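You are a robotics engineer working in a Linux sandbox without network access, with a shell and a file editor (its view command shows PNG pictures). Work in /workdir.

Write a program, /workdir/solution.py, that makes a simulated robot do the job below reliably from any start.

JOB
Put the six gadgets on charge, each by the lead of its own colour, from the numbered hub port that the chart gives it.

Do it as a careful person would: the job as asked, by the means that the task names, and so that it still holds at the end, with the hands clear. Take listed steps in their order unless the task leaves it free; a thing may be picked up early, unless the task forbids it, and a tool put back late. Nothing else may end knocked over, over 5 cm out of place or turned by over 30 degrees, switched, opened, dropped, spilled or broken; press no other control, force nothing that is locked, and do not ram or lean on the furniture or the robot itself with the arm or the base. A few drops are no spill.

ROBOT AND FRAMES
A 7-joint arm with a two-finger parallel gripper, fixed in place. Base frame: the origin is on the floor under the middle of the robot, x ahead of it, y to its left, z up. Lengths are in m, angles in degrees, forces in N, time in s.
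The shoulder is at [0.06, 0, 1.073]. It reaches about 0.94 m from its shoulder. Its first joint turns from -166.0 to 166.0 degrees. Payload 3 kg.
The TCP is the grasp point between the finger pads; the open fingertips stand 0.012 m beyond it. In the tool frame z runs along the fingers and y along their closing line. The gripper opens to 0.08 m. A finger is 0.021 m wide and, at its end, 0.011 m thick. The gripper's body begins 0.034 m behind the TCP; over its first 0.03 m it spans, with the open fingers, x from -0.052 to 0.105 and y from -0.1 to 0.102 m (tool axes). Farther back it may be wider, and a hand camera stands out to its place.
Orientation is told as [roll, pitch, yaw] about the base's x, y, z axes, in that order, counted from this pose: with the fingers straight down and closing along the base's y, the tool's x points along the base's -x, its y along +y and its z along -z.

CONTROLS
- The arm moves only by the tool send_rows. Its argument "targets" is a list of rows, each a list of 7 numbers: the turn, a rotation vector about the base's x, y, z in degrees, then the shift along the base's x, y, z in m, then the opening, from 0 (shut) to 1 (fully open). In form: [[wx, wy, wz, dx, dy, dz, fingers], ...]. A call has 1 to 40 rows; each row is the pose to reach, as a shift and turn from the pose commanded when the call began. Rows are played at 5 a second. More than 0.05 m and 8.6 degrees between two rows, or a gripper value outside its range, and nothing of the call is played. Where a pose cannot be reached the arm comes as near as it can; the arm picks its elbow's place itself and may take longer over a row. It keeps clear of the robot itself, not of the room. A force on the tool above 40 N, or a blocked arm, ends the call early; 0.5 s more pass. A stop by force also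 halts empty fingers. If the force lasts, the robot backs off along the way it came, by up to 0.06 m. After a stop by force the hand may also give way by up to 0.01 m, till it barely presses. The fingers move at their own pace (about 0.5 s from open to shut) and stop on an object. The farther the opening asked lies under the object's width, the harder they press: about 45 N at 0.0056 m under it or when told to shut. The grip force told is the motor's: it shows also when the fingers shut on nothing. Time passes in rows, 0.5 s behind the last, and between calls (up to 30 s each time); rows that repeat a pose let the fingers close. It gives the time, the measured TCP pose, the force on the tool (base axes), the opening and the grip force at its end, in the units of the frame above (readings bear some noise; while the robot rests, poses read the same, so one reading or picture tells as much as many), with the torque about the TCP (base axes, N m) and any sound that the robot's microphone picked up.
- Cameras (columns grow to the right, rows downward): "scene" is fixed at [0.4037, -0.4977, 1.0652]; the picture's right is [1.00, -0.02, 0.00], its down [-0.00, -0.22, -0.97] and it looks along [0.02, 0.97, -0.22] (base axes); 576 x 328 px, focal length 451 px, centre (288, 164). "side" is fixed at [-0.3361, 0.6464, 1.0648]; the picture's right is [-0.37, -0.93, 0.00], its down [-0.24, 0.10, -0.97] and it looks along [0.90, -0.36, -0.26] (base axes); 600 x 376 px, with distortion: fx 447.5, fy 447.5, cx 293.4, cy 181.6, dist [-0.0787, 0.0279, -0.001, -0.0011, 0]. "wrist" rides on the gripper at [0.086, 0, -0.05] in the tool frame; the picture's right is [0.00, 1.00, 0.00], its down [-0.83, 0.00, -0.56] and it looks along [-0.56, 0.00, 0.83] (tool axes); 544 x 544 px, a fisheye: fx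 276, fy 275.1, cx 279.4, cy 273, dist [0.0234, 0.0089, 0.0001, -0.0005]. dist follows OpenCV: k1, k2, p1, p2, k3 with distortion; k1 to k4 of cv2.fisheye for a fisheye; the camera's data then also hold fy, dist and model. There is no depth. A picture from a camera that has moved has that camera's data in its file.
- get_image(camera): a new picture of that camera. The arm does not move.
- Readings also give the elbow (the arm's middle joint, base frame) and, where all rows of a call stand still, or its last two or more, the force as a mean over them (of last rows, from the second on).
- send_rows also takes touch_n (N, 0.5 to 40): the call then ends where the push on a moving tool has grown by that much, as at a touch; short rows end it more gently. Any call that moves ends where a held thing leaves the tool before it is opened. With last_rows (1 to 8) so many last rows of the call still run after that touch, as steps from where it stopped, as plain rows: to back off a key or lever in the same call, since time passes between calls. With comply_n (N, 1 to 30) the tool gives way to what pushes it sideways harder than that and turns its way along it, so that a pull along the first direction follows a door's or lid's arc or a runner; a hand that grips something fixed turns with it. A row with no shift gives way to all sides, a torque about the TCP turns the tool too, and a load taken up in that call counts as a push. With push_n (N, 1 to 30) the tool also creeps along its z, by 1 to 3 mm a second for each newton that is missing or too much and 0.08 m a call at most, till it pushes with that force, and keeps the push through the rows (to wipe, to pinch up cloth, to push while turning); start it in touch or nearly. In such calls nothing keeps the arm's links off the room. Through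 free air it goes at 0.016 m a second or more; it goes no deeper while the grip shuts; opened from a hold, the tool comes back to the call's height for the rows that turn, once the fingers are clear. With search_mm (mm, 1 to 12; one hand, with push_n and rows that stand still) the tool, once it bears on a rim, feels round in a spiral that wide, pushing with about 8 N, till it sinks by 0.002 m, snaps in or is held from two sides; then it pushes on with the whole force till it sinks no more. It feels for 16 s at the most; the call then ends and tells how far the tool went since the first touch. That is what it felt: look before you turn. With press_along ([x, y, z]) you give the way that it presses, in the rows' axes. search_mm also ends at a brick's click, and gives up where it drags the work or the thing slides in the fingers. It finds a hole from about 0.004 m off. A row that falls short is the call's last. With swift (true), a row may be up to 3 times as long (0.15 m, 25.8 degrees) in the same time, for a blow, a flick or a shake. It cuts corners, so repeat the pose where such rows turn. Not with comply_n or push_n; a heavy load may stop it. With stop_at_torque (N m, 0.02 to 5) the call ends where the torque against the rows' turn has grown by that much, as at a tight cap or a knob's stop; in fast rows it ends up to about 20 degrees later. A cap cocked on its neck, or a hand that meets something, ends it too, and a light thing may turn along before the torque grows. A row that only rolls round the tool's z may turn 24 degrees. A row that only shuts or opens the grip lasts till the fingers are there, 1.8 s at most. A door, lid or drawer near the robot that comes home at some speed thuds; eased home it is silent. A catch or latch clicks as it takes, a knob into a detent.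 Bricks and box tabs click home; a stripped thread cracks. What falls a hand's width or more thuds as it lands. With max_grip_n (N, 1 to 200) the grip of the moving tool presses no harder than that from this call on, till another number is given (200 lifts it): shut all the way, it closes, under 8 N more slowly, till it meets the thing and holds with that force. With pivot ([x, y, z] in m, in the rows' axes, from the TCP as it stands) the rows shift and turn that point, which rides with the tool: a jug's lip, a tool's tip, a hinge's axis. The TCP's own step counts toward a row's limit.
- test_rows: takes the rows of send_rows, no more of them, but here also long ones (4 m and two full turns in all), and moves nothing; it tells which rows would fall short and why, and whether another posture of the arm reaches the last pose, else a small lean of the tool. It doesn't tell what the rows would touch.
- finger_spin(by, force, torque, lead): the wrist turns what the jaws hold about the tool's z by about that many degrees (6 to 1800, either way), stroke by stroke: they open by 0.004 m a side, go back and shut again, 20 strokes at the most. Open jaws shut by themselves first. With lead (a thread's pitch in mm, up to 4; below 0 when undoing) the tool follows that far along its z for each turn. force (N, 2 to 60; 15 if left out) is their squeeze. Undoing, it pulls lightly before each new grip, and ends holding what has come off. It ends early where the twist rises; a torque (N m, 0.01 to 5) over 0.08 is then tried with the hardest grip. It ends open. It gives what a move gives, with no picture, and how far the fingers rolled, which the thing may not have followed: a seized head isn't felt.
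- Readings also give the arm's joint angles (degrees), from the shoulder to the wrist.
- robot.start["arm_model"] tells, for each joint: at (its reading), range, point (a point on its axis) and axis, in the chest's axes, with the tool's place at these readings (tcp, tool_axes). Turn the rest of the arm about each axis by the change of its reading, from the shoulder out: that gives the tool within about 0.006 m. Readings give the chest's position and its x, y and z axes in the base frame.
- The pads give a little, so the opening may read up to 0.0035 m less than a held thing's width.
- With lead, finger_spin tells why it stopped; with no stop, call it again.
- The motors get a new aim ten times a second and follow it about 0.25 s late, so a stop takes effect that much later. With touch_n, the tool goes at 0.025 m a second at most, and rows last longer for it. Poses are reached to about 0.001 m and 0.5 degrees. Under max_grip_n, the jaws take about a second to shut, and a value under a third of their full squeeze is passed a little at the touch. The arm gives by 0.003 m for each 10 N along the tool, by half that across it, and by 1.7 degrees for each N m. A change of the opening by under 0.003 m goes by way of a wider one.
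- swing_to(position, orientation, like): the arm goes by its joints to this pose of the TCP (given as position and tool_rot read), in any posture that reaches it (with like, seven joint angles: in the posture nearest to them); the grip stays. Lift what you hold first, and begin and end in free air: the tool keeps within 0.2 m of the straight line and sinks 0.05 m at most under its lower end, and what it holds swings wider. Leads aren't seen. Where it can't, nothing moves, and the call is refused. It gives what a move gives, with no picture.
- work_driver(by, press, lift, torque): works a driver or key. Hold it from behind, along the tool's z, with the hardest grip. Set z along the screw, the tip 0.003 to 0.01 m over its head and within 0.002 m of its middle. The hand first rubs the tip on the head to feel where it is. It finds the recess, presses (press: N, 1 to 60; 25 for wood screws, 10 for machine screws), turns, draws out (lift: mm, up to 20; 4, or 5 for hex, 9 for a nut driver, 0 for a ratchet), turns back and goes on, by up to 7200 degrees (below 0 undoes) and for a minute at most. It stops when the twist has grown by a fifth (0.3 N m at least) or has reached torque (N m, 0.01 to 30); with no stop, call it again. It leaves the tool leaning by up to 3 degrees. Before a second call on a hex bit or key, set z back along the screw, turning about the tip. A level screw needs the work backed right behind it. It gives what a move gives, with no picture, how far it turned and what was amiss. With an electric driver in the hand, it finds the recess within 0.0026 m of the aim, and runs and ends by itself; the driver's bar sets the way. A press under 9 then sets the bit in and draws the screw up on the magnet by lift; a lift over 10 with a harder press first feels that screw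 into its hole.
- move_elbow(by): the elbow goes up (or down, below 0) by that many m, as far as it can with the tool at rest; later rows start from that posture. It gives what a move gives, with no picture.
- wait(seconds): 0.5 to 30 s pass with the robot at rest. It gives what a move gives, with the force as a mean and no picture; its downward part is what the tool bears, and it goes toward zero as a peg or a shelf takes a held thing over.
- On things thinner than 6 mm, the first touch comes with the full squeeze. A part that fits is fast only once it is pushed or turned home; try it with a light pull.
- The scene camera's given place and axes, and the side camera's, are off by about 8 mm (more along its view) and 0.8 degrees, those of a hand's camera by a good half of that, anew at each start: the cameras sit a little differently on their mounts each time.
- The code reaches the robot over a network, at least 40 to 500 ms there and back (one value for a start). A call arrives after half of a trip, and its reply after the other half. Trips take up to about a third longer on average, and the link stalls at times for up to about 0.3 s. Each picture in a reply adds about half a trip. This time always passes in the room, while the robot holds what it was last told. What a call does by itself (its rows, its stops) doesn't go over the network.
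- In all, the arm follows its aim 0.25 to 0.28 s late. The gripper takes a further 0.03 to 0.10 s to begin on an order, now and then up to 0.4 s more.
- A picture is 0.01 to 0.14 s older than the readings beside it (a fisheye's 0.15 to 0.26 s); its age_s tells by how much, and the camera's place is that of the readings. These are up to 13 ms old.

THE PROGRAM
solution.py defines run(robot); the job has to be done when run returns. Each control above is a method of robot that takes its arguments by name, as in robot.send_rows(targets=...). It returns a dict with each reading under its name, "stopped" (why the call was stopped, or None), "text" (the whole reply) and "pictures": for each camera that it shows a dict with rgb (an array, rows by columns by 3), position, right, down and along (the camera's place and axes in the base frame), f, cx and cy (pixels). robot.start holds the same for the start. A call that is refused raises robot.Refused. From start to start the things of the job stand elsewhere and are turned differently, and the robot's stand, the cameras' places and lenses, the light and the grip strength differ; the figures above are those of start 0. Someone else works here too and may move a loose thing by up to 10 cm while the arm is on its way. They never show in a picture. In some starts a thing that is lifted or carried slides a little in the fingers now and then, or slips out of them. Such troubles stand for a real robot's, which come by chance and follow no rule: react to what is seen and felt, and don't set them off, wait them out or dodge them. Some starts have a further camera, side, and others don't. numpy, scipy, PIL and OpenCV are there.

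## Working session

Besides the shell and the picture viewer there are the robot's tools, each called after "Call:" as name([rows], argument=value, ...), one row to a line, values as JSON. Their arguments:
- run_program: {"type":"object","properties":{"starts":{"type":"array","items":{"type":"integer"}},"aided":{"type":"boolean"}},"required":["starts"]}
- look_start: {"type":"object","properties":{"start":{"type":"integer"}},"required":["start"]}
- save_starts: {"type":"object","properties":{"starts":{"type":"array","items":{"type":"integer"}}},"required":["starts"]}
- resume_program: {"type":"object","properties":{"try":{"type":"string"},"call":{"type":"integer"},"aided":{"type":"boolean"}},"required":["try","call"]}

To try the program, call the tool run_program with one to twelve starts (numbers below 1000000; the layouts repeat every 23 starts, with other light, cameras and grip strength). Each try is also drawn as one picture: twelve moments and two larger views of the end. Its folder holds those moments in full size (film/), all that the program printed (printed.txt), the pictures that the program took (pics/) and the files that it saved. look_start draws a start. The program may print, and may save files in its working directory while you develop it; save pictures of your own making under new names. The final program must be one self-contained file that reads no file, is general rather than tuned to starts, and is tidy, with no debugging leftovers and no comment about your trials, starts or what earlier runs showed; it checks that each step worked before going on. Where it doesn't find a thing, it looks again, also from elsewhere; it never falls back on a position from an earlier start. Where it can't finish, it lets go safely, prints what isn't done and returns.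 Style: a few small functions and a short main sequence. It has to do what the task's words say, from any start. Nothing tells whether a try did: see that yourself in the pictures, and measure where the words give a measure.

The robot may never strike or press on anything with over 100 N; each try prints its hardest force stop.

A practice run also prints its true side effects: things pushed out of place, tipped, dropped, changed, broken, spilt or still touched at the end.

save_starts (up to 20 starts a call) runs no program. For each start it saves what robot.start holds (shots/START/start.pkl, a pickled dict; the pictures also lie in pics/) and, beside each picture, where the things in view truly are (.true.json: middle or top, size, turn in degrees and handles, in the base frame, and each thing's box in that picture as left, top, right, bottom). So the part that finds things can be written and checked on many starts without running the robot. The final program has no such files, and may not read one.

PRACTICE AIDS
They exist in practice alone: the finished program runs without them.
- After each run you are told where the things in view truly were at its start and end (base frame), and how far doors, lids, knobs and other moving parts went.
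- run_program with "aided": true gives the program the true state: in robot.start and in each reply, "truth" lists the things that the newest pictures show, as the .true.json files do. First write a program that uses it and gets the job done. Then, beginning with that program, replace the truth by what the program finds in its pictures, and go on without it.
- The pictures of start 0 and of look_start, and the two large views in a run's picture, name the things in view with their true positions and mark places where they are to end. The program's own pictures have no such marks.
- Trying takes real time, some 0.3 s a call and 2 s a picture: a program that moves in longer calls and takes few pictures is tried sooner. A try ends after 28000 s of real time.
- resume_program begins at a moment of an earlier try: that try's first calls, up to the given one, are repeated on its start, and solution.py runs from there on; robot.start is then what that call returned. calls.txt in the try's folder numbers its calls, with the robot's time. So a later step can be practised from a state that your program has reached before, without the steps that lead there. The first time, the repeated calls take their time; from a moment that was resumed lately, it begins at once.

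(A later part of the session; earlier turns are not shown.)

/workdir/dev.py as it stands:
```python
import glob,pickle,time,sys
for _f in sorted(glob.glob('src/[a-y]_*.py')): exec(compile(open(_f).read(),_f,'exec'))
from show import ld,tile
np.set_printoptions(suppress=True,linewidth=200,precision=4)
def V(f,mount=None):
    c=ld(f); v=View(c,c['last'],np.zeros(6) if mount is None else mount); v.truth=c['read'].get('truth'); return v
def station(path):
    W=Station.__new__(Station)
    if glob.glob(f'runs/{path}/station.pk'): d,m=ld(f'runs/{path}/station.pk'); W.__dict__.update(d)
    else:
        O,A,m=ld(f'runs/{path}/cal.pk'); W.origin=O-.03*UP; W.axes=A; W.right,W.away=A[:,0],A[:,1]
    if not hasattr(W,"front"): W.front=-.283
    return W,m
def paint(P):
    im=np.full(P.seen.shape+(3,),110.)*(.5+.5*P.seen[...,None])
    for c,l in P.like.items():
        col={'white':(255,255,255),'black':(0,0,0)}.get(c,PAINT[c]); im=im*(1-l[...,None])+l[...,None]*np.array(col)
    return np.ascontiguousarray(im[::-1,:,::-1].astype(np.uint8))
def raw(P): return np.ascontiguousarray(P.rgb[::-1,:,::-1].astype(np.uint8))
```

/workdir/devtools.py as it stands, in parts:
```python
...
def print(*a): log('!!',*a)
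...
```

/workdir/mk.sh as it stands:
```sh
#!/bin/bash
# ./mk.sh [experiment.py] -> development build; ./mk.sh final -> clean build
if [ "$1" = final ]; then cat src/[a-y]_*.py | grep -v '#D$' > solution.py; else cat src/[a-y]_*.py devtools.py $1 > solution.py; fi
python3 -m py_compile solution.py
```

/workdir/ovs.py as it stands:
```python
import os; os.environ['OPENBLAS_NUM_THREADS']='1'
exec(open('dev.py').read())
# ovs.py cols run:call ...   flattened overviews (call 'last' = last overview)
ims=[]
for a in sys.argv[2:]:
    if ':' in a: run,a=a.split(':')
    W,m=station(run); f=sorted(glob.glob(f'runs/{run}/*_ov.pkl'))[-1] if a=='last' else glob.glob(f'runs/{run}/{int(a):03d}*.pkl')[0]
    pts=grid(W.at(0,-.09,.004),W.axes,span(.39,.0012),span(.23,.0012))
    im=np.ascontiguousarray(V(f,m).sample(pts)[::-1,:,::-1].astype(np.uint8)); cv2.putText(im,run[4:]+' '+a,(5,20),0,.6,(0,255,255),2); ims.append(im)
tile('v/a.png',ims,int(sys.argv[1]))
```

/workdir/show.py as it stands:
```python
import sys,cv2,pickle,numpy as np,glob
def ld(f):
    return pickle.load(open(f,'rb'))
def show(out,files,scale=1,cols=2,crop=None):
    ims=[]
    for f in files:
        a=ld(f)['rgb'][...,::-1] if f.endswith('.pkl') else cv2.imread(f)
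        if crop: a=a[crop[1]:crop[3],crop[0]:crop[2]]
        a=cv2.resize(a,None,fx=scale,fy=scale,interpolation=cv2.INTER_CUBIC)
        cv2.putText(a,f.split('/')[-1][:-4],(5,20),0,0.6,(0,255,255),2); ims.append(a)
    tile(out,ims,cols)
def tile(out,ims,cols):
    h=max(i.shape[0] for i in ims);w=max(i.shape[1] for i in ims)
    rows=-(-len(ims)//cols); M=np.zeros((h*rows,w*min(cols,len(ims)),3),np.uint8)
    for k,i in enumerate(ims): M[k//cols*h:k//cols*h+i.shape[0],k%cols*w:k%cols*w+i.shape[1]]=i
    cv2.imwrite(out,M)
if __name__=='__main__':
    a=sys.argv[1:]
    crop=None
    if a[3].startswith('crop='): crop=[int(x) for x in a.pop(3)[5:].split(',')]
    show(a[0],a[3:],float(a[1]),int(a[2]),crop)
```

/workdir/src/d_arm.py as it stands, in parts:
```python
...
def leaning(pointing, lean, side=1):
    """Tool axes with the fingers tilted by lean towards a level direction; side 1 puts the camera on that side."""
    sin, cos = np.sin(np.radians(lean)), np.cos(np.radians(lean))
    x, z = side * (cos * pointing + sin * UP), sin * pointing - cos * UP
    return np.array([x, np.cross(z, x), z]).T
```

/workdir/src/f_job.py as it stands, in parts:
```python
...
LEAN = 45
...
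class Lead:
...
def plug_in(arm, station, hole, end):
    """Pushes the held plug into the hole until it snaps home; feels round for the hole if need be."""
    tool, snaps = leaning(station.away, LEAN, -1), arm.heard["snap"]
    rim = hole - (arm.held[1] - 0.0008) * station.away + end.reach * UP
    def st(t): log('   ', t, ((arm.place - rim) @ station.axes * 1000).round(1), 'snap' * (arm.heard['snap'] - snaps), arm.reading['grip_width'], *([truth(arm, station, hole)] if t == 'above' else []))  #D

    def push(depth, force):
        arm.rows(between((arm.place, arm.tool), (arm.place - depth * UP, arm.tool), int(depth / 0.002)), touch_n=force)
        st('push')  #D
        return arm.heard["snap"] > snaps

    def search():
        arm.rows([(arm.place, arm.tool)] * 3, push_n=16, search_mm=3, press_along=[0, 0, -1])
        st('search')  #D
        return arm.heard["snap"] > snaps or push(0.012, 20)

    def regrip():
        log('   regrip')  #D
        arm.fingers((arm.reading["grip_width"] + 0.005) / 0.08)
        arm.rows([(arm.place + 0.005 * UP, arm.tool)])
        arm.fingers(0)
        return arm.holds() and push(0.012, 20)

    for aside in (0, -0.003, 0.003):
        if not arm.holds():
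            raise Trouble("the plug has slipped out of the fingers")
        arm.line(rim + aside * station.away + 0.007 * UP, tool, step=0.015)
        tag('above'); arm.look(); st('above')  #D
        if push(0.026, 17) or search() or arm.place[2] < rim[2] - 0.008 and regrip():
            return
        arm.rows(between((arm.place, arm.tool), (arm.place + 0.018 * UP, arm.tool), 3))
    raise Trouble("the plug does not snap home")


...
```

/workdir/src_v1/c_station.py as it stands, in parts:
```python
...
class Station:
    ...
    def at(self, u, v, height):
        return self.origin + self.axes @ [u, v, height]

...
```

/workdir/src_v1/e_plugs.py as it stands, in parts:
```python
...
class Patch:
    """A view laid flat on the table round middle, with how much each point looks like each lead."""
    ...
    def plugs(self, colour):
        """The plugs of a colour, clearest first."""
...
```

View /workdir/v/a.png

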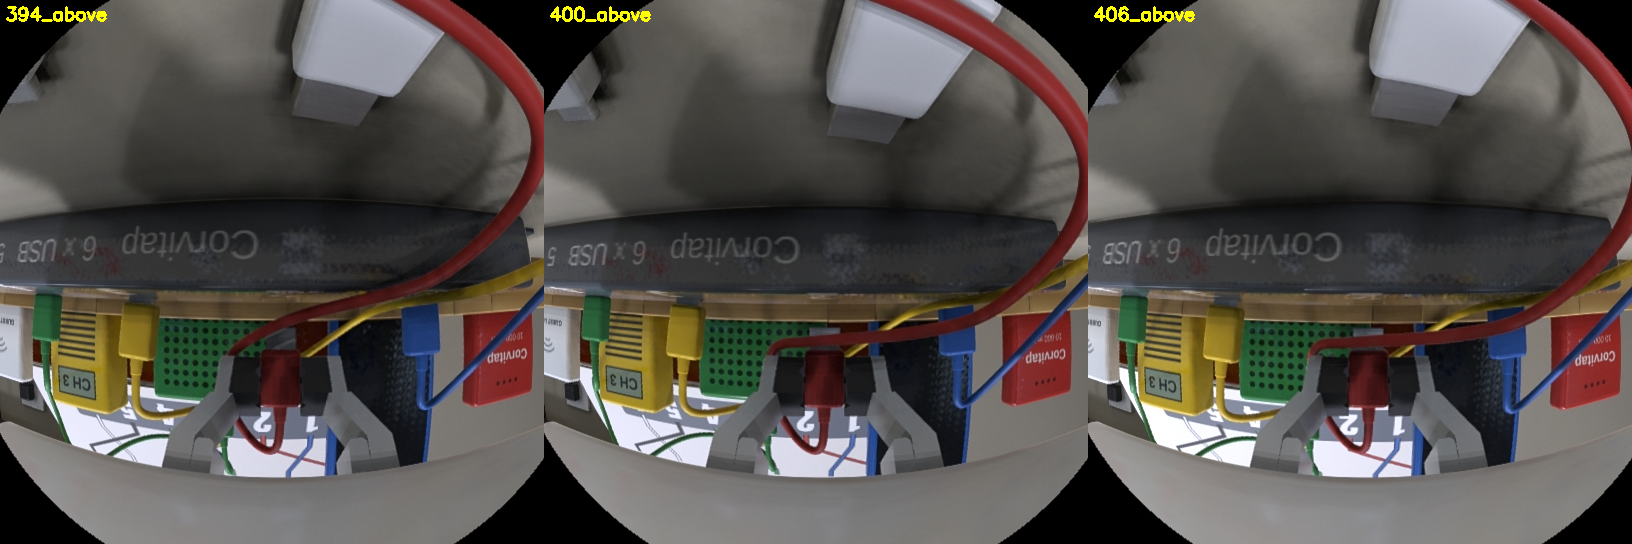

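```bash
cd /workdir && python3 - <<'EOF'
s=open('src/f_job.py').read()
a='''        if push(0.026, 17) or search() or arm.place[2] < rim[2] - 0.008 and regrip():
            return
'''
b='''        if push(0.026, 17):
            return
        first_touch = max(first_touch, arm.place[2])
        if search() or arm.place[2] < first_touch - 0.003 and regrip():
            return
'''
assert a in s
s=s.replace(a,b).replace('tool, snaps = leaning(station.away, LEAN, -1), arm.heard["snap"]','tool, snaps, first_touch = leaning(station.away, LEAN, -1), arm.heard["snap"], 0')
open('src/f_job.py','w').write(s)
EOF
./mk.sh
```

```text
(no output)
```

Call:
run_program(starts=[0,3,6,13,21,8], aided=true)

```text
start 0: the program ran to its end; ended at 1047 s after 537 calls; force stops 0; side effects: none; picture: runs/020_start0/film.png
truly, at the start (base frame, m): charging lead middle [0.45, 0.244, 0.742]; hub plug middle [0.492, 0.332, 0.744], turned -23.0 degrees; gadget plug middle [0.54, 0.311, 0.744], turned -23.0 degrees; charging lead middle [0.146, 0.497, 0.742]; hub plug middle [0.232, 0.563, 0.744], turned -67.0 degrees; gadget plug middle [0.252, 0.515, 0.744], turned -67.0 degrees; charging lead middle [0.534, 0.105, 0.742]; hub plug middle [0.624, 0.165, 0.744], turned -70.0 degrees; gadget plug middle [0.641, 0.116, 0.744], turned -70.0 degrees; charging lead middle [0.248, 0.389, 0.742]; hub plug middle [0.333, 0.456, 0.744], turned -66.0 degrees; gadget plug middle [0.354, 0.408, 0.744], turned -66.0 degrees; charging lead middle [0.357, 0.349, 0.742]; hub plug middle [0.423, 0.435, 0.744], turned -52.0 degrees; gadget plug middle [0.455, 0.394, 0.744], turned -52.0 degrees; charging lead middle [0.451, 0.166, 0.742]
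truly, at the end (base frame, m): charging lead middle [0.431, 0.563, 0.834]; hub plug middle [0.459, 0.495, 0.778], turned 134.0 degrees; gadget plug middle [0.384, 0.663, 0.856], turned 135.0 degrees; charging lead middle [0.429, 0.618, 0.869]; hub plug middle [0.417, 0.537, 0.778], turned 135.0 degrees; gadget plug middle [0.458, 0.589, 0.901], turned 135.0 degrees; charging lead middle [0.512, 0.497, 0.82]; hub plug middle [0.545, 0.41, 0.778], turned 136.0 degrees; gadget plug middle [0.532, 0.514, 0.836], turned 135.0 degrees; charging lead middle [0.545, 0.494, 0.868]; hub plug middle [0.502, 0.452, 0.777], turned 136.0 degrees; gadget plug middle [0.607, 0.44, 0.856], turned 135.0 degrees; charging lead middle [0.619, 0.384, 0.844]; hub plug middle [0.63, 0.325, 0.777], turned 136.0 degrees; gadget plug middle [0.681, 0.365, 0.851], turned 136.0 degrees; charging lead middle [0.657, 0.305, 0.884]

start 3: the program ran to its end; ended at 968 s after 578 calls; force stops 0; side effects: none; picture: runs/020_start3/film.png
truly, at the start (base frame, m): charging lead middle [0.478, 0.214, 0.742]; hub plug middle [0.485, 0.322, 0.744], turned -18.0 degrees; gadget plug middle [0.535, 0.305, 0.744], turned -18.0 degrees; charging lead middle [0.3, 0.363, 0.745]; hub plug middle [0.311, 0.474, 0.744], turned -16.0 degrees; gadget plug middle [0.359, 0.45, 0.744], turned -20.0 degrees; charging lead middle [0.677, 0.095, 0.742]; hub plug middle [0.738, 0.184, 0.744], turned -48.0 degrees; gadget plug middle [0.772, 0.145, 0.744], turned -48.0 degrees; charging lead middle [0.335, 0.356, 0.743]; hub plug middle [0.421, 0.42, 0.744], turned -70.0 degrees; gadget plug middle [0.442, 0.372, 0.744], turned -66.0 degrees; charging lead middle [0.5, 0.279,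 0.746]; hub plug middle [0.561, 0.368, 0.744], turned -51.0 degrees; gadget plug middle [0.593, 0.327, 0.744], turned -51.0 degrees; charging lead middle [0.532, 0.118, 0.742]
truly, at the end (base frame, m): charging lead middle [0.529, 0.519, 0.842]; hub plug middle [0.566, 0.46, 0.778], turned 134.0 degrees; gadget plug middle [0.489, 0.628, 0.856], turned -46.0 degrees; charging lead middle [0.525, 0.54, 0.857]; hub plug middle [0.523, 0.502, 0.778], turned 135.0 degrees; gadget plug middle [0.563, 0.553, 0.901], turned -45.0 degrees; charging lead middle [0.625, 0.416, 0.812]; hub plug middle [0.65, 0.374, 0.778], turned 135.0 degrees; gadget plug middle [0.638, 0.479, 0.836], turned -45.0 degrees; charging lead middle [0.446, 0.469, 0.764]; hub plug middle [0.368, 0.409, 0.745], turned 120.0 degrees; gadget plug middle [0.383, 0.393, 0.744], turned 152.0 degrees; charging lead middle [0.797, 0.301, 0.827]; hub plug middle [0.735, 0.29, 0.777], turned 134.0 degrees; gadget plug middle [0.787, 0.33, 0.851], turned -45.0 degrees; charging lead middle [0.767, 0.291, 0.892]

start 6: the program ran to its end; ended at 912 s after 528 calls; force stops 0; side effects: none; picture: runs/020_start6/film.png
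truly, at the start (base frame, m): charging lead middle [0.465, 0.35, 0.743]; hub plug middle [0.507, 0.458, 0.744], turned -32.0 degrees; gadget plug middle [0.535, 0.417, 0.744], turned -28.0 degrees; charging lead middle [0.302, 0.634, 0.742]; hub plug middle [0.327, 0.74, 0.744], turned -27.0 degrees; gadget plug middle [0.373, 0.715, 0.744], turned -27.0 degrees; charging lead middle [0.611, 0.194, 0.742]; hub plug middle [0.669, 0.286, 0.744], turned -46.0 degrees; gadget plug middle [0.704, 0.248, 0.744], turned -46.0 degrees; charging lead middle [0.258, 0.449, 0.742]; hub plug middle [0.319, 0.538, 0.744], turned -48.0 degrees; gadget plug middle [0.353, 0.498, 0.744], turned -48.0 degrees; charging lead middle [0.356, 0.457, 0.742]; hub plug middle [0.424, 0.544, 0.744], turned -55.0 degrees; gadget plug middle [0.453, 0.501, 0.744], turned -55.0 degrees; charging lead middle [0.485, 0.296, 0.743]
truly, at the end (base frame, m): charging lead middle [0.458, 0.716, 0.852]; hub plug middle [0.495, 0.601, 0.778], turned 135.0 degrees; gadget plug middle [0.419, 0.769, 0.856], turned 135.0 degrees; charging lead middle [0.475, 0.728, 0.863]; hub plug middle [0.452, 0.643, 0.778], turned 136.0 degrees; gadget plug middle [0.493, 0.695, 0.901], turned 135.0 degrees; charging lead middle [0.619, 0.578, 0.855]; hub plug middle [0.58, 0.516, 0.777], turned 134.0 degrees; gadget plug middle [0.567, 0.621, 0.836], turned -45.0 degrees; charging lead middle [0.576, 0.602, 0.867]; hub plug middle [0.537, 0.559, 0.778], turned 135.0 degrees; gadget plug middle [0.642, 0.546, 0.856], turned 135.0 degrees; charging lead middle [0.663, 0.436, 0.824]; hub plug middle [0.664, 0.431, 0.778], turned 136.0 degrees; gadget plug middle [0.716, 0.472, 0.851], turned 135.0 degrees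; charging lead middle [0.573, 0.47, 0.792]

start 13: the program ran to its end; ended at 948 s after 529 calls; force stops 0; side effects: none; picture: runs/020_start13/film.png
truly, at the start (base frame, m): charging lead middle [0.415, 0.253, 0.742]; hub plug middle [0.49, 0.331, 0.744], turned -58.0 degrees; gadget plug middle [0.517, 0.286, 0.744], turned -58.0 degrees; charging lead middle [0.199, 0.41, 0.743]; hub plug middle [0.224, 0.522, 0.744], turned -23.0 degrees; gadget plug middle [0.254, 0.49, 0.744], turned -16.0 degrees; charging lead middle [0.51, 0.14, 0.742]; hub plug middle [0.61, 0.181, 0.744], turned -81.0 degrees; gadget plug middle [0.617, 0.13, 0.744], turned -81.0 degrees; charging lead middle [0.237, 0.365, 0.743]; hub plug middle [0.303, 0.443, 0.744], turned -57.0 degrees; gadget plug middle [0.339, 0.411, 0.744], turned -53.0 degrees; charging lead middle [0.36, 0.299, 0.742]; hub plug middle [0.414, 0.393, 0.744], turned -45.0 degrees; gadget plug middle [0.451, 0.356, 0.744], turned -45.0 degrees; charging lead middle [0.432, 0.141, 0.743]
truly, at the end (base frame, m): charging lead middle [0.417, 0.609, 0.848]; hub plug middle [0.46, 0.495, 0.778], turned 136.0 degrees; gadget plug middle [0.384, 0.663, 0.856], turned 135.0 degrees; charging lead middle [0.435, 0.622, 0.863]; hub plug middle [0.418, 0.538, 0.778], turned 135.0 degrees; gadget plug middle [0.458, 0.589, 0.901], turned 135.0 degrees; charging lead middle [0.544, 0.511, 0.837]; hub plug middle [0.545, 0.41, 0.777], turned 136.0 degrees; gadget plug middle [0.532, 0.515, 0.836], turned 135.0 degrees; charging lead middle [0.568, 0.494, 0.847]; hub plug middle [0.503, 0.453, 0.778], turned 135.0 degrees; gadget plug middle [0.606, 0.44, 0.856], turned 135.0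 degrees; charging lead middle [0.644, 0.327, 0.82]; hub plug middle [0.629, 0.325, 0.778], turned 136.0 degrees; gadget plug middle [0.681, 0.365, 0.851], turned 135.0 degrees; charging lead middle [0.658, 0.304, 0.882]

start 21: the program ran to its end; ended at 854 s after 513 calls; force stops 0; side effects: none; picture: runs/020_start21/film.png
truly, at the start (base frame, m): charging lead middle [0.547, 0.274, 0.742]; hub plug middle [0.576, 0.378, 0.744], turned -29.0 degrees; gadget plug middle [0.621, 0.352, 0.744], turned -29.0 degrees; charging lead middle [0.293, 0.537, 0.742]; hub plug middle [0.368, 0.616, 0.744], turned -57.0 degrees; gadget plug middle [0.395, 0.572, 0.744], turned -57.0 degrees; charging lead middle [0.605, 0.064, 0.74]; hub plug middle [0.636, 0.167, 0.744], turned -31.0 degrees; gadget plug middle [0.681, 0.14, 0.744], turned -31.0 degrees; charging lead middle [0.37, 0.428, 0.742]; hub plug middle [0.432, 0.516, 0.744], turned -49.0 degrees; gadget plug middle [0.466, 0.476, 0.744], turned -49.0 degrees; charging lead middle [0.481, 0.359, 0.742]; hub plug middle [0.507, 0.464, 0.744], turned -28.0 degrees; gadget plug middle [0.552, 0.439, 0.744], turned -28.0 degrees; charging lead middle [0.623, 0.202, 0.742]
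truly, at the end (base frame, m): charging lead middle [0.551, 0.609, 0.881]; hub plug middle [0.565, 0.53, 0.778], turned 135.0 degrees; gadget plug middle [0.49, 0.698, 0.856], turned -45.0 degrees; charging lead middle [0.537, 0.655, 0.867]; hub plug middle [0.523, 0.573, 0.778], turned 135.0 degrees; gadget plug middle [0.565, 0.624, 0.901], turned 133.0 degrees; charging lead middle [0.657, 0.476, 0.813]; hub plug middle [0.651, 0.446, 0.778], turned 134.0 degrees; gadget plug middle [0.638, 0.55, 0.836], turned -44.0 degrees; charging lead middle [0.66, 0.532, 0.857]; hub plug middle [0.608, 0.488, 0.778], turned 135.0 degrees; gadget plug middle [0.712, 0.475, 0.856], turned 135.0 degrees; charging lead middle [0.751, 0.393, 0.832]; hub plug middle [0.735, 0.36, 0.778], turned 135.0 degrees; gadget plug middle [0.786, 0.4, 0.852], turned -46.0 degrees; charging lead middle [0.762, 0.341, 0.883]

start 8: the program ran to its end; ended at 883 s after 520 calls; force stops 2, the hardest at 40 N; side effects: none; picture: runs/020_start8/film.png
truly, at the start (base frame, m): charging lead middle [0.529, 0.205, 0.744]; hub plug middle [0.584, 0.302, 0.744], turned -37.0 degrees; gadget plug middle [0.609, 0.268, 0.744], turned -36.0 degrees; charging lead middle [0.299, 0.442, 0.742]; hub plug middle [0.35, 0.537, 0.744], turned -42.0 degrees; gadget plug middle [0.388, 0.502, 0.744], turned -42.0 degrees; charging lead middle [0.551, 0.081, 0.742]; hub plug middle [0.622, 0.163, 0.744], turned -55.0 degrees; gadget plug middle [0.651, 0.119, 0.744], turned -55.0 degrees; charging lead middle [0.357, 0.372, 0.742]; hub plug middle [0.435, 0.446, 0.744], turned -60.0 degrees; gadget plug middle [0.46, 0.4, 0.744], turned -60.0 degrees; charging lead middle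 [0.49, 0.281, 0.742]; hub plug middle [0.517, 0.386, 0.744], turned -28.0 degrees; gadget plug middle [0.562, 0.361, 0.744], turned -28.0 degrees; charging lead middle [0.578, 0.195, 0.742]
truly, at the end (base frame, m): charging lead middle [0.531, 0.526, 0.829]; hub plug middle [0.566, 0.46, 0.778], turned 135.0 degrees; gadget plug middle [0.491, 0.629, 0.856], turned -45.0 degrees; charging lead middle [0.537, 0.583, 0.87]; hub plug middle [0.523, 0.502, 0.777], turned 135.0 degrees; gadget plug middle [0.564, 0.553, 0.901], turned 135.0 degrees; charging lead middle [0.636, 0.427, 0.817]; hub plug middle [0.651, 0.375, 0.778], turned -45.0 degrees; gadget plug middle [0.638, 0.479, 0.836], turned -45.0 degrees; charging lead middle [0.661, 0.462, 0.857]; hub plug middle [0.608, 0.417, 0.778], turned 134.0 degrees; gadget plug middle [0.712, 0.405, 0.856], turned 135.0 degrees; charging lead middle [0.74, 0.324, 0.887]; hub plug middle [0.735, 0.29, 0.778], turned 135.0 degrees; gadget plug middle [0.787, 0.33, 0.851], turned -45.0 degrees; charging lead middle [0.792, 0.333, 0.879]
```

```bash
cd /workdir && python3 lg.py 020_start0 020_start3 020_start6 | cut -c1-260
```

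```text
##### 020_start0
22 blue hub 1 ; (-301,-116) d-21 w14 s0.89 h0.4 c0.33 t90 ; L45 ^1.7 w151 ; in -0 -1 24 y0 t1 ; push -8.7 snap
53 blue gadget 1 ; (-189,-159) d-161 w11 s0.85 h0.0 c0.17 t90 ; L45 ^1.7 w115 ; in 0 -1 22 y0 t1 ; push -6.8 snap
82 white hub 1 ; (-74,-74) d-7 w14 s0.85 h1.7 c0.0 t90 ; L45 ^2.2 w146 ; in 1 -0 21 y1 t0 ; push -6.6 snap
116 white gadget 1 ; (123,-198) d-166 w10 s0.80 h2.2 c0.88 t83 ; down 0 2.0 ; L0 ^4.3 w112 ; spot (10,-249) d1510.23
134 white gadget 2 ; (17,-237) d170 w10 s0.81 h1.8 c0.0 t90 ; L45 ^1.8 w114 ; in -1 1 24 y0 t1 ; push -7.7 snap
160 green hub 1 ; (257,-120) d-25 w14 s0.89 h0.0 c0.51 t90 ; L45 skew 6 ^2.1 w144 ; in -0 -1 27 y0 t0 ; push -10.4 snap
199 green gadget 1 ; (-14,-188) d-156 w11 s0.85 h0.0 c0.19 t90 ; L45 ^1.4 w115 ; in -0 1 23 y0 t1 ; push 0.4 ; search -5.5 snap
229 yellow hub 1 ; (-154,-121) d-21 w15 s0.90 h0.1 c0.31 t90 ; L45 ^2.2 w146 ; in 0 0 25 y1 t1 ; push -0.5 ; search -9.6 snap
268 yellow gadget 1 ; (-80,-179) d-175 w12 s0.87 h0.0 c0.12 t90 ; L45 skew -12 ^0.7 w113 ; in -0 1 20 y0 t1 ; push -4.2 snap
297 red hub 1 ; (49,-95) d22 w14 s0.88 h0.0 c0.19 t90 ; L45 ^0.9 w146 ; in -1 -1 24 y0 t0 ; push -9.6 snap
333 red gadget 1 ; (-22,-227) d160 w7 s0.86 h2.9 c0.02 t90 ; L0 ^2.8 w068 ; spot (40,-249) d-1520.17 ; topple -1
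353 red gadget 2 ; (50,-247) d-154 w11 s0.85 h1.1 c0.12 t90 ; L45 ^0.8 w114 ; in 0 -1 22 y0 t1 ; push -6.1 snap
377 black hub 1 ; (111,-136) d-2 w16 s0.87 h0.0 c0.23 ; down 0 -1.8 ; L45 ^0.6 w15 ; in ; push -9.1 snap
410 black gadget 1 ; (158,-194) d166 w12 s0.80 h0.0 c0.11 ; L45 ^0.7 w116 ; in ; push -6.4 snap
447 green hub 1 ; !! green: no plug of it shows within reach
459 green hub 4 ; !! green: no plug of it shows within reach
471 green hub 7 ; !! green: no plug of it shows within reach
483 black hub 1 ; !! black: no plug of it shows within reach
495 black hub 4 ; !! black: no plug of it shows within reach
507 black hub 7 ; !! black: no plug of it shows within reach ; !! Not done: the green leads hub plug is not in ; !! Not done: the black leads hub plug is not in ; END t 1045.5
##### 020_start3
23 blue hub 1 ; (-278,-173) d29 w14 s0.88 h0.2 c0.15 t89 ; L45 ^1.5 w145 ; in 1 -2 25 y0 t7 ; push -1.4 ; search -9.9 snap
56 blue gadget 1 ; (-115,-136) d119 w10 s0.82 h0.2 c0.81 t90 ; down 0 6.0 ; down 22 3.8 ; down -22 3.2 ; L0 skew -6 ^4.9 w027 ; !! blue: the fingers shut on nothing
77 blue gadget 2 ; (-144,-129) d109 w12 s0.83 h0.0 c0.32 t95 ; down 0 3.2 ; L0 ^4.1 w116 ; spot (-275,-250) d1530.24
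96 blue gadget 3 ; (-277,-248) d156 w11 s0.82 h0.0 c0.09 t90 ; L45 ^1.5 w118 ; in -0 -0 21 y0 t4 ; push 0.5 ; search -6.6 snap
124 green hub 1 ; (226,-77) d-3 w14 s0.88 h0.3 c0.38 t90 ; L45 ^2.0 w15 ; in 0 -0 24 y-1 t4 ; push -9.6 snap
155 green gadget 1 ; (38,-165) d158 w11 s0.84 h0.4 c0.58 t90 ; down 0 3.2 ; L0 ^4.4 w114 ; spot (-95,-250) d1530.24
175 green gadget 2 ; (-96,-249) d150 w11 s0.84 h0.0 c0.14 t90 ; L45 ^1.8 w118 ; in -0 1 21 y0 t0 ; push -5.3 snap
198 white hub 1 ; (-29,-71) d-5 w15 s0.85 h0.0 c0.0 t90 ; L45 ^1.1 w149 ; in -0 0 24 y-1 t1 ; push -10.2 snap
231 white gadget 1 ; (184,-191) d176 w12 s0.85 h0.0 c0.25 t90 ; L45 ^1.6 w12 ; in -0 0 22 y0 t1 ; push -7.2 snap
255 yellow hub 1 ; !! yellow: no plug of it shows within reach
280 yellow hub 4 ; !! yellow: no plug of it shows within reach
310 yellow hub 7 ; !! yellow: no plug of it shows within reach
336 red hub 1 ; (-47,-158) d26 w14 s0.88 h1.2 c0.29 t90 ; L45 ^1.6 w148 ; in -0 -0 24 y-1 t1 ; push -10.1 snap
369 red gadget 1 ; (-47,-184) d160 w11 s0.83 h0.0 c0.14 t90 ; L45 ^1.2 w115 ; in -1 0 22 y0 t1 ; push -2.7 snap
393 black hub 1 ; (103,-163) d-1 w16 s0.84 h0.0 c0.3 ; L45 ^1.5 w148 ; in ; push -10.4 snap
425 black gadget 1 ; (134,-184) d161 w12 s0.81 h0.0 c0.06 ; L45 ^1.2 w118 ; in ; push -1.1 ; search -7.5 snap
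459 blue hub 1 ; !! blue: no plug of it shows within reach
471 blue hub 4 ; !! blue: no plug of it shows within reach
483 blue hub 7 ; !! blue: no plug of it shows within reach
495 green hub 1 ; !! green: no plug of it shows within reach
507 green hub 4 ; !! green: no plug of it shows within reach
519 green hub 7 ; !! green: no plug of it shows within reach
531 black hub 1 ; !! black: no plug of it shows within reach
543 black hub 4 ; !! black: no plug of it shows within reach
555 black hub 7 ; !! black: no plug of it shows within reach ; !! Not done: the yellow leads hub plug is not in ; !! Not done: the yellow leads gadget plug is not in ; !! Not done: the green leads hub plug is not in ; !! Not done: the blue leads hub plug is no
##### 020_start6
26 blue hub 1 ; (-306,-24) d17 w15 s0.85 h0.0 c0.07 t90 ; L45 ^2.3 w147 ; in -1 1 26 y1 t1 ; push -11.6 snap
58 blue gadget 1 ; (-188,-158) d-161 w12 s0.87 h1.8 c0.66 t90 ; down 0 6.4 ; down 22 6.5 ; down -22 0.3 ; L0 ^1.3 w126 ; spot (-280,-249) d1520.20
84 blue gadget 2 ; (-276,-239) d174 w11 s0.85 h0.7 c0.07 t90 ; L45 ^1.2 w117 ; in 0 -1 22 y0 t1 ; push -7.2 snap
108 green hub 1 ; (256,-104) d-2 w15 s0.89 h0.5 c0.52 t90 ; L45 ^2.2 w15 ; in -1 1 24 y0 t1 ; push -10.1 snap
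140 green gadget 1 ; (126,-168) d171 w12 s0.87 h0.0 c0.44 t90 ; down 0 0.7 ; L45 ^2.7 w116 ; in 0 1 21 y0 t1 ; push -6.2 snap
163 yellow hub 1 ; (-167,-183) d-8 w15 s0.90 h0.3 c0.28 t90 ; L45 skew 6 ^1.3 w148 ; in 2 0 22 y0 t1 ; push -8.7 snap
195 yellow gadget 1 ; (-70,-187) d-171 w12 s0.87 h1.1 c0.53 t90 ; down 0 1.0 ; L45 skew -12 ^2.6 w117 ; in 1 1 22 y0 t1 ; push -6.3 snap
218 white hub 1 ; (-101,-96) d-10 w15 s0.84 h0.2 c0.0 t90 ; L45 ^2.1 w145 ; in -0 0 23 y0 t1 ; push -8.3 snap
250 white gadget 1 ; (89,-193) d-178 w10 s0.78 h2.6 c0.57 t89 ; down 0 0.9 ; L0 ^3.6 w129 ; spot (-0,-249) d1490.22
270 white gadget 2 ; (3,-241) d162 w10 s0.72 h6.9 c0.7 t94 ; L0 ^7.9 w12 ; spot (280,-249) d-1520.38
289 white gadget 3 ; !! white: no plug of it shows within reach
303 white gadget 6 ; (278,-245) d-143 w11 s0.64 h0.0 c0.08 t90 ; L45 ^1.4 w114 ; in -1 1 22 y0 t1 ; push -7.2 snap
326 red hub 1 ; (-5,-167) d-36 w15 s0.89 h0.0 c0.23 t90 ; L45 ^1.0 w146 ; in 0 1 22 y0 t1 ; push -8.2 snap
356 red gadget 1 ; (-133,-174) d-155 w11 s0.86 h0.0 c0.11 t90 ; L45 skew 6 ^0.2 w115 ; in 1 1 23 y0 t1 ; push -7.7 snap
381 black hub 1 ; (38,-163) d-79 w15 s0.87 h0.0 c0.24 ; L45 ^1.2 w148 ; in ; push -8.6 snap
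411 black gadget 1 ; !! black: no plug of it shows within reach
432 black gadget 4 ; !! black: no plug of it shows within reach
455 black gadget 7 ; !! black: no plug of it shows within reach
486 green hub 1 ; !! green: no plug of it shows within reach
497 green hub 4 ; !! green: no plug of it shows within reach
508 green hub 7 ; !! green: no plug of it shows within reach ; !! Not done: the green leads hub plug is not in ; !! Not done: the black leads gadget plug is not in ; END t 911.2
```

```bash
cd /workdir && python3 lg.py 020_start13 020_start21 020_start8 | grep -v 'hub 1 ;.* L45 [^;]*; in [^;]*; push [^;]*snap$' | cut -c1-260; grep -h inspect runs/020_*/log.txt | sed 's/ *inspect//' | grep -E 'True|0\.[5-9]' | tr -d "[]()" | cut -c1-60 | paste - - -
```

```text
##### 020_start13
22 white hub 1 ; (-50,-110) d2 w15 s0.86 h0.0 c0.0 t90 ; L45 skew -12 ^0.4 w148 ; in 1 2 20 y-0 t1 ; push 0.3 ; search -8.6 snap
57 white gadget 1 ; (107,-183) d-158 w12 s0.83 h0.0 c0.57 t87 ; down 0 5.7 ; down 22 1.0 ; L0 ^2.9 w116 ; spot (280,-248) d-1520.28
80 white gadget 2 ; (278,-244) d-149 w11 s0.84 h0.0 c0.12 t88 ; L45 ^0.3 w116 ; in 1 1 25 y-0 t4 ; push -5.8 ; search -11.7 snap
146 blue gadget 1 ; (-203,-181) d-167 w12 s0.85 h0.0 c0.51 t90 ; L45 ^1.4 w114 ; in 0 -0 26 y-0 t9 ; push -10.9 snap
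208 yellow gadget 1 ; (-76,-177) d-175 w12 s0.86 h0.0 c0.14 t90 ; L45 skew -12 ^-0.0 w116 ; in -0 2 22 y-0 t3 ; push -7.8 snap
268 red gadget 1 ; (-137,-175) d-157 w12 s0.84 h0.0 c0.17 t90 ; L45 skew 6 ^0.4 w119 ; in -1 3 22 y-0 t0 ; push -7.8 snap
326 black gadget 1 ; (180,-212) d172 w12 s0.68 h0.0 c0.45 ; L45 ^1.1 w118 ; in ; push -10.3 snap
351 green hub 1 ; (236,-119) d-37 w15 s0.90 h0.0 c0.36 t90 ; L45 ^0.7 w148 ; in 1 3 26 y-0 t1 ; push -3.6 ; search -13.4 snap
387 green gadget 1 ; (-19,-183) d-159 w12 s0.86 h0.0 c0.18 t90 ; L45 ^0.3 w113 ; in 1 3 25 y-0 t0 ; push -3.5 ; search -10.4 snap
425 green hub 1 ; !! green: no plug of it shows within reach
437 green hub 4 ; !! green: no plug of it shows within reach
449 green hub 7 ; !! green: no plug of it shows within reach
474 red hub 1 ; !! red: no plug of it shows within reach
486 red hub 4 ; !! red: no plug of it shows within reach
498 red hub 7 ; !! red: no plug of it shows within reach ; !! Not done: the red leads hub plug is not in ; !! Not done: the green leads hub plug is not in ; END t 947.2
##### 020_start21
58 blue gadget 1 ; (-190,-159) d-162 w12 s0.86 h1.3 c0.39 t90 ; down 0 0.9 ; L45 ^2.2 w121 ; in 0 -2 22 y-3 t6 ; push -3.1 ; search -10 snap
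112 white gadget 1 ; (196,-187) d177 w10 s0.84 h3.3 c1.0 t90 ; down 0 2.4 ; L0 ^5.9 w072 ; spot (10,-249) d1510.30 ; taut 0.335 1.5, 0.5, -0.7 ; topple -1
132 white gadget 2 ; (2,-249) d142 w10 s0.79 h0.3 c0.02 t90 ; L45 ^0.8 w115 ; in 0 2 27 y-0 t1 ; push -5.9 ; search -10.8 ; push -11.8 snap
158 green hub 1 ; (217,-211) d14 w15 s0.90 h0.5 c0.93 t90 ; down 0 2.1 ; L0 ^3.2 w148 ; spot (240,-200) d50.16
207 yellow gadget 1 ; (-67,-186) d-156 w12 s0.87 h1.1 c0.11 t90 ; L45 skew 6 ^0.2 w118 ; in 1 1 20 y-0 t3 ; push -4.5 snap
262 red gadget 1 ; (-51,-182) d161 w11 s0.86 h1.1 c0.02 t90 ; L45 ^0.2 w137 ; spot (40,-249) d-1520.20
283 red gadget 2 ; (38,-255) d-177 w11 s0.85 h0.0 c0.12 t90 ; L45 ^1.7 w117 ; in -1 -0 19 y-0 t4 ; push -7.4 snap
308 black hub 1 ; (157,-92) d3 w15 s0.86 h0.0 c0.22 ; L45 ^1.4 w148 ; in ; push -2.1 ; search -10.8 snap
341 black gadget 1 ; (128,-180) d159 w12 s0.78 h0.0 c0.09 ; L45 ^0.3 w116 ; in ; push -5.2 snap
366 green hub 2 ; (240,-200) d5 w15 s0.89 h0.8 c0.48 t90 ; L45 ^-0.3 w155 ; in 0 1 26 y-1 t1 ; push -2.2 ; search -11.1 snap
399 green gadget 1 ; (46,-187) d158 w11 s0.85 h0.0 c0.15 t90 ; L45 ^0.7 w117 ; in -0 -0 23 y1 t3 ; push -8.3 snap
432 green hub 1 ; !! green: no plug of it shows within reach
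444 green hub 4 ; !! green: no plug of it shows within reach
456 green hub 7 ; !! green: no plug of it shows within reach
468 red hub 1 ; !! red: no plug of it shows within reach
480 red hub 4 ; !! red: no plug of it shows within reach
492 red hub 7 ; !! red: no plug of it shows within reach ; !! Not done: the red leads hub plug is not in ; !! Not done: the green leads hub plug is not in ; END t 853.9
##### 020_start8
23 blue hub 1 ; (-297,-102) d2 w15 s0.90 h0.6 c0.18 t90 ; L45 ^1.3 w149 ; in 1 1 24 y1 t1 ; push -1.9 ; search -11.4 snap
58 blue gadget 1 ; (-205,-162) d-166 w12 s0.86 h0.0 c0.32 t90 ; down 0 -0.2 ; L45 ^1.9 w116 ; in -0 1 23 y0 t1 ; push -8.8 snap
81 white hub 1 ; (-72,-92) d17 w16 s0.84 h0.0 c0.0 t90 ; L45 ^1.1 w149 ; in 1 1 24 y0 t0 ; push -1.9 ; search -12.4 snap
112 white gadget 1 ; (189,-184) d167 w12 s0.85 h0.0 c0.59 t90 ; down 0 6.0 ; down 22 2.2 ; L0 ^3.8 w12 ; spot (280,-249) d-1520.20
134 white gadget 2 ; (274,-251) d-174 w11 s0.84 h0.0 c0.17 t91 ; L45 ^0.7 w115 ; in 1 2 24 y0 t1 ; push -3.6 ; search -9.9 snap
159 yellow hub 1 ; (-176,-107) d-16 w15 s0.89 h0.0 c0.23 t90 ; L45 ^0.1 w148 ; in 0 2 24 y1 t1 ; push -2 ; search -11.4 snap
193 yellow gadget 1 ; (-55,-185) d-153 w12 s0.86 h0.0 c0.1 t90 ; L45 skew 6 ^-0.0 w116 ; in 0 3 22 y0 t0 ; push 0.1 ; search -0.3 ; push -2.2 ; in -0 -2 22 y0 t4 ; push -1.6 ; search -8 snap
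224 red hub 1 ; (34,-103) d8 w15 s0.89 h0.4 c0.17 t90 ; L45 ^0.8 w147 ; in 0 1 25 y0 t4 ; push -2.9 ; search -11.7 snap
258 red gadget 1 ; (-52,-181) d159 w12 s0.87 h0.9 c0.06 t90 ; L45 ^0.4 w118 ; in 1 1 22 y0 t3 ; push -9.2 snap
282 green hub 1 ; (158,-174) d-12 w15 s0.89 h0.0 c0.73 t90 ; down 0 1.8 ; L0 ^2.9 w151 ; spot (170,-200) d-130.10
299 black hub 1 ; (127,-78) d-25 w15 s0.83 h0.0 c0.21 ; L45 ^0.7 w149 ; in ; push -2.1 ; search -11.5 snap
332 black gadget 1 ; (47,-176) d-172 w12 s0.82 h0.0 c0.12 ; L45 ^0.1 w118 ; in ; push -6.7 snap
357 green hub 2 ; (169,-199) d-14 w15 s0.89 h0.5 c0.47 t90 ; L45 ^0.4 w149 ; in 0 1 23 y-1 t1 ; push 0.4 ; search -2.1 ; push -5.6 ; regrip ; push -12.7 ; in 0 -13 29 y-86 t95 ; push -12.9 ; STOP send_rows stopped in row 3: the force on the tool passed its lim
426 green hub 3 ; (51,-172) d-127 w12 s0.84 h0.0 c0.19 t90 ; L0 ^2.7 w117 ; spot (40,-200) d-1180.10
449 green hub 4 ; (11,-175) d163 w15 s0.79 h0.0 c0.33 t90 ; L45 ^0.8 w148 ; in 0 3 23 y0 t0 ; push -3.2 ; search -12.9 ; push -12.8 ; regrip ; push -10.9 snap
487 green gadget 1 ; (-9,-196) d-175 w12 s0.86 h0.0 c0.16 t90 ; L45 ^0.6 w116 ; in -0 1 20 y0 t3 ; push -6.8 snap ; END t 883.0
442 red False, 0.63, False, 0.51	442 yellow False, 0.38, False, 0.55	442 green False, 0.81, False, 0.55
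442 black False, 0.71, False, 0.41	527 red False, 0.67, False, 0.4	527 yellow False, 0.34, False, 0.56
527 green True, 0.79, False, 0.54	527 white False, 0.22, False, 0.5	527 black True, 0.71, False, 0.41
420 red False, 0.68, False, 0.28	420 yellow False, 0.29, False, 0.55	420 green False, 0.75, False, 0.57
420 white False, 0.2, False, 0.5	420 black False, 0.66, False, 0.37	469 red False, 0.72, False, 0.26
469 yellow False, 0.29, False, 0.58	469 green True, 0.76, False, 0.56	469 blue False, 0.56, False, 0.43
469 black False, 0.67, False, 0.31	518 red True, 0.74, False, 0.29	518 yellow False, 0.27, False, 0.58
518 green True, 0.75, False, 0.53	518 blue False, 0.5, False, 0.44	518 white False, 0.27, False, 0.5
518 black False, 0.66, False, 0.37	428 red False, 0.7, False, 0.39	428 yellow False, 0.37, False, 0.56
428 green False, 0.78, False, 0.5	428 blue False, 0.57, False, 0.47	428 black False, 0.7, False, 0.41
510 red True, 0.69, False, 0.43	510 yellow False, 0.39, False, 0.53	510 green True, 0.72, False, 0.5
510 blue False, 0.57, False, 0.49	510 white False, 0.32, False, 0.5	510 black False, 0.64, False, 0.42
455 red False, 0.08, False, 0.5	455 yellow True, 0.93, True, 0.92	455 green False, 0.84, False, 0.56
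455 blue False, 0.71, False, 0.45	455 black False, 0.71, False, 0.33	573 yellow True, 0.96, True, 0.92
573 green True, 0.78, False, 0.54	573 blue True, 0.64, False, 0.41	573 black True, 0.72, False, 0.33
482 red False, 0.62, False, 0.43	482 yellow False, 0.38, False, 0.57	482 green False, 0.77, False, 0.49
482 black False, 0.7, True, 0.8	525 red False, 0.6, False, 0.42	525 yellow False, 0.34, False, 0.52
525 green True, 0.76, False, 0.49	525 black False, 0.69, True, 0.75	516 yellow False, 0.23, False, 0.58
516 black False, 0.65, False, 0.36		
```

```bash
cd /workdir && sed -n '/255 ==/,/280 ==/p' runs/020_start3/log.txt | cut -c1-170; sed -n '/411 ==/,/432 ==/p;/289 ==/,/303 ==/p' runs/020_start6/log.txt | cut -c1-170;  sed -n '/357 ==/,/426 ==/p' runs/020_start8/log.txt | cut -c1-200; python3 ovs.py 2 020_start3:255 020_start6:411 020_start6:289 020_start8:426
```

```text
255 == yellow hub 1 t 449.4
255   see ['(-173,-172) d-163 w10 s0.57']
259     pair ['(-174,-172) d-163 w12 s0.69', '(-193,-170) d165 w16 s0.72'] lift -52.2 res [17.6  2.2]
261   see ['(-173,-172) d-163 w12 s0.65', '(-160,-48) d-15 w5 s0.60']
265     pair ['(-193,-170) d165 w17 s0.73', '(-174,-172) d-163 w12 s0.69'] lift -52.5 res [-17.4  -2.4]
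269   see []
271   see ['(-194,-170) d167 w16 s0.56']
275     pair ['(-174,-172) d-163 w12 s0.75', '(-193,-170) d165 w16 s0.70'] lift -58.4 res [19.  -0.6]
275 !! yellow lead: no plug of it shows within reach
280 == yellow hub 4 t 487.6
289 == white gadget 3 t 514.5
289   see ['(282,-247) d-143 w10 s0.78']
294   see []
296   see []
298   see []
298 !! white lead: no plug of it shows within reach
303 == white gadget 6 t 539.4
411 == black gadget 1 t 732.3
411   see []
413   see ['(58,-190) d161 w16 s0.72']
417   see ['(58,-191) d171 w11 s0.74']
423   see ['(59,-191) d169 w12 s0.70']
427     pair ['(62,-169) d171 w6 s0.68', '(58,-191) d171 w13 s0.78'] lift 0.7 res [-0.5 -6.6]
427 !! black lead: no plug of it shows within reach
432 == black gadget 4 t 762.8
357 == green hub 2 t 601.3
357   see ['(169,-200) d-15 w14 s0.74', '(206,-173) d-3 w10 s0.74']
361     pair ['(169,-199) d-15 w15 s0.88', '(168,-199) d-13 w15 s0.89'] lift 1.5 res [ 0.  -0.1]
361   plug (169,-199) d-14 w15 s0.89 lift 0.5 clutter 0.47 | [ 2.  4. -1.] yaw -13 tilt 90
370     press (0.0155, 2.1) 0.9 [0.7, -0.9, 1.1] | [ 2.  4. -1.] yaw -13 tilt 90
371    took lean 45 skew 0 above 0.4 w 0.0149
380     above [0.8 0.2 7.8]  0.0149 | [ 0.  1. 23.] yaw -1 tilt 1
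381     push [0.2 0.5 0.4]  0.0149
382     search [-0.3  1.3 -2.1]  0.0149
383     push [-0.2  3.6 -5.6]  0.0148
383    regrip
387     push [ -2.6   2.4 -12.7]  0.0078
390     above [-0.  -2.9  6.5]  0.0078 | [  0. -13.  29.] yaw -86 tilt 95
391     push [  1.2  -2.7 -12.9]  0.0078
392     STOP send_rows stopped in row 3: the force on the tool passed its limit at 40 N (the readings are from after the stop); the commanded pose is now [0.642, 0.3696, 0.7858] [0.1, 0.2, 1.2]
392     search [ -2.1   1.  -12.9]  0.0078
393     push [ -1.7   1.4 -12.8]  0.0078
393    regrip
397     push [ -1.5   0.6 -12.8]  0.0081
400     above [0.  2.8 6.7]  0.008 | [-0. -8. 28.] yaw -86 tilt 95
401     push [  0.6   3.5 -12.6]  0.008
402     STOP send_rows stopped in row 3: the force on the tool passed its limit at 40 N (the readings are from after the stop); the commanded pose is now [0.6468, 0.3733, 0.7857] [-0.4, -0.3, 0.2]
402     search [ -1.3   7.  -13. ]  0.0081
403     push [ -1.3   6.8 -13. ]  0.0081
403    regrip
407     push [ -1.5   7.  -12.8]  0.0082
408 !! green lead: the plug does not snap home
408    spot (30,-120) d-1 w0 s0.38
419    topple 1
426 == green hub 3 t 732.0
```

View /workdir/v/a.png

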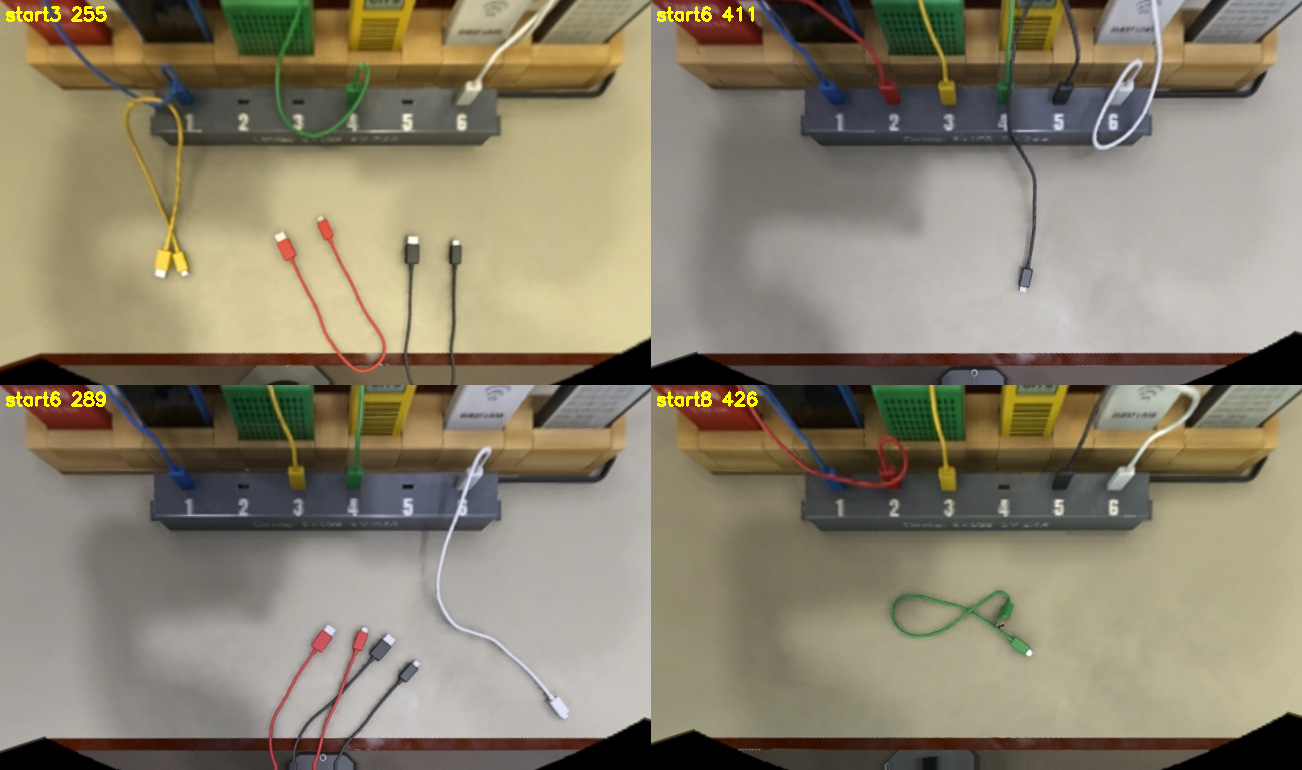

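```bash
cd /workdir && cat > t6.py <<'EOF'
import os; os.environ['OPENBLAS_NUM_THREADS']='1'
exec(open('dev.py').read())
ims=[];low=[]
for a in sys.argv[1:]:
    run,call,u,v,col=a.split(':'); W,m=station(run); f=glob.glob(f'runs/{run}/{int(call):03d}*.pkl')[0]; vw=V(f,m)
    P=Patch(vw,W,W.at(float(u)/1000,float(v)/1000,0),(.07,.07),.0005)
    c=slice(60,221)
    ims.append(cv2.resize(raw(P)[c,c],None,fx=1.4,fy=1.4)); low.append(cv2.resize(paint(P)[c,c],None,fx=1.4,fy=1.4))
    print(a,f[-8:],P.rgb[138:143,138:143].mean((0,1)).round(),np.median(P.rgb,(0,1)).round(),[(round(p.score,2),p.width) for p in P.plugs(col)])
tile('v/a.png',ims+low,len(ims))
EOF
python3 t6.py 020_start6:411:58:-191:black 020_start6:417:58:-191:black 020_start6:425:58:-191:black 020_start6:289:280:-246:white 020_start6:292:280:-246:white 020_start6:296:280:-246:white 020_start3:257:-183:-171:yellow
```

```text
020_start6:411:58:-191:black 1_ov.pkl [119. 121. 136.] [191. 188. 184.] []
020_start6:417:58:-191:black 7_ov.pkl [84. 86. 98.] [163. 160. 156.] [(np.float32(0.76), np.float64(0.011))]
020_start6:425:58:-191:black 5_cl.pkl [114. 115. 130.] [193. 189. 186.] [(np.float32(0.68), np.float64(0.006))]
020_start6:289:280:-246:white 9_ov.pkl [226. 227. 251.] [188. 184. 181.] [(np.float32(0.79), np.float64(0.01))]Traceback (most recent call last):
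  File "/workdir/t6.py", line 5, in <module>
    run,call,u,v,col=a.split(':'); W,m=station(run); f=glob.glob(f'runs/{run}/{int(call):03d}*.pkl')[0]; vw=V(f,m)
                                                       ~~~~~~~~~~~~~~~~~~~~~~~~~~~~~~~~~~~~~~~~~~~~~^^^
IndexError: list index out of range
```

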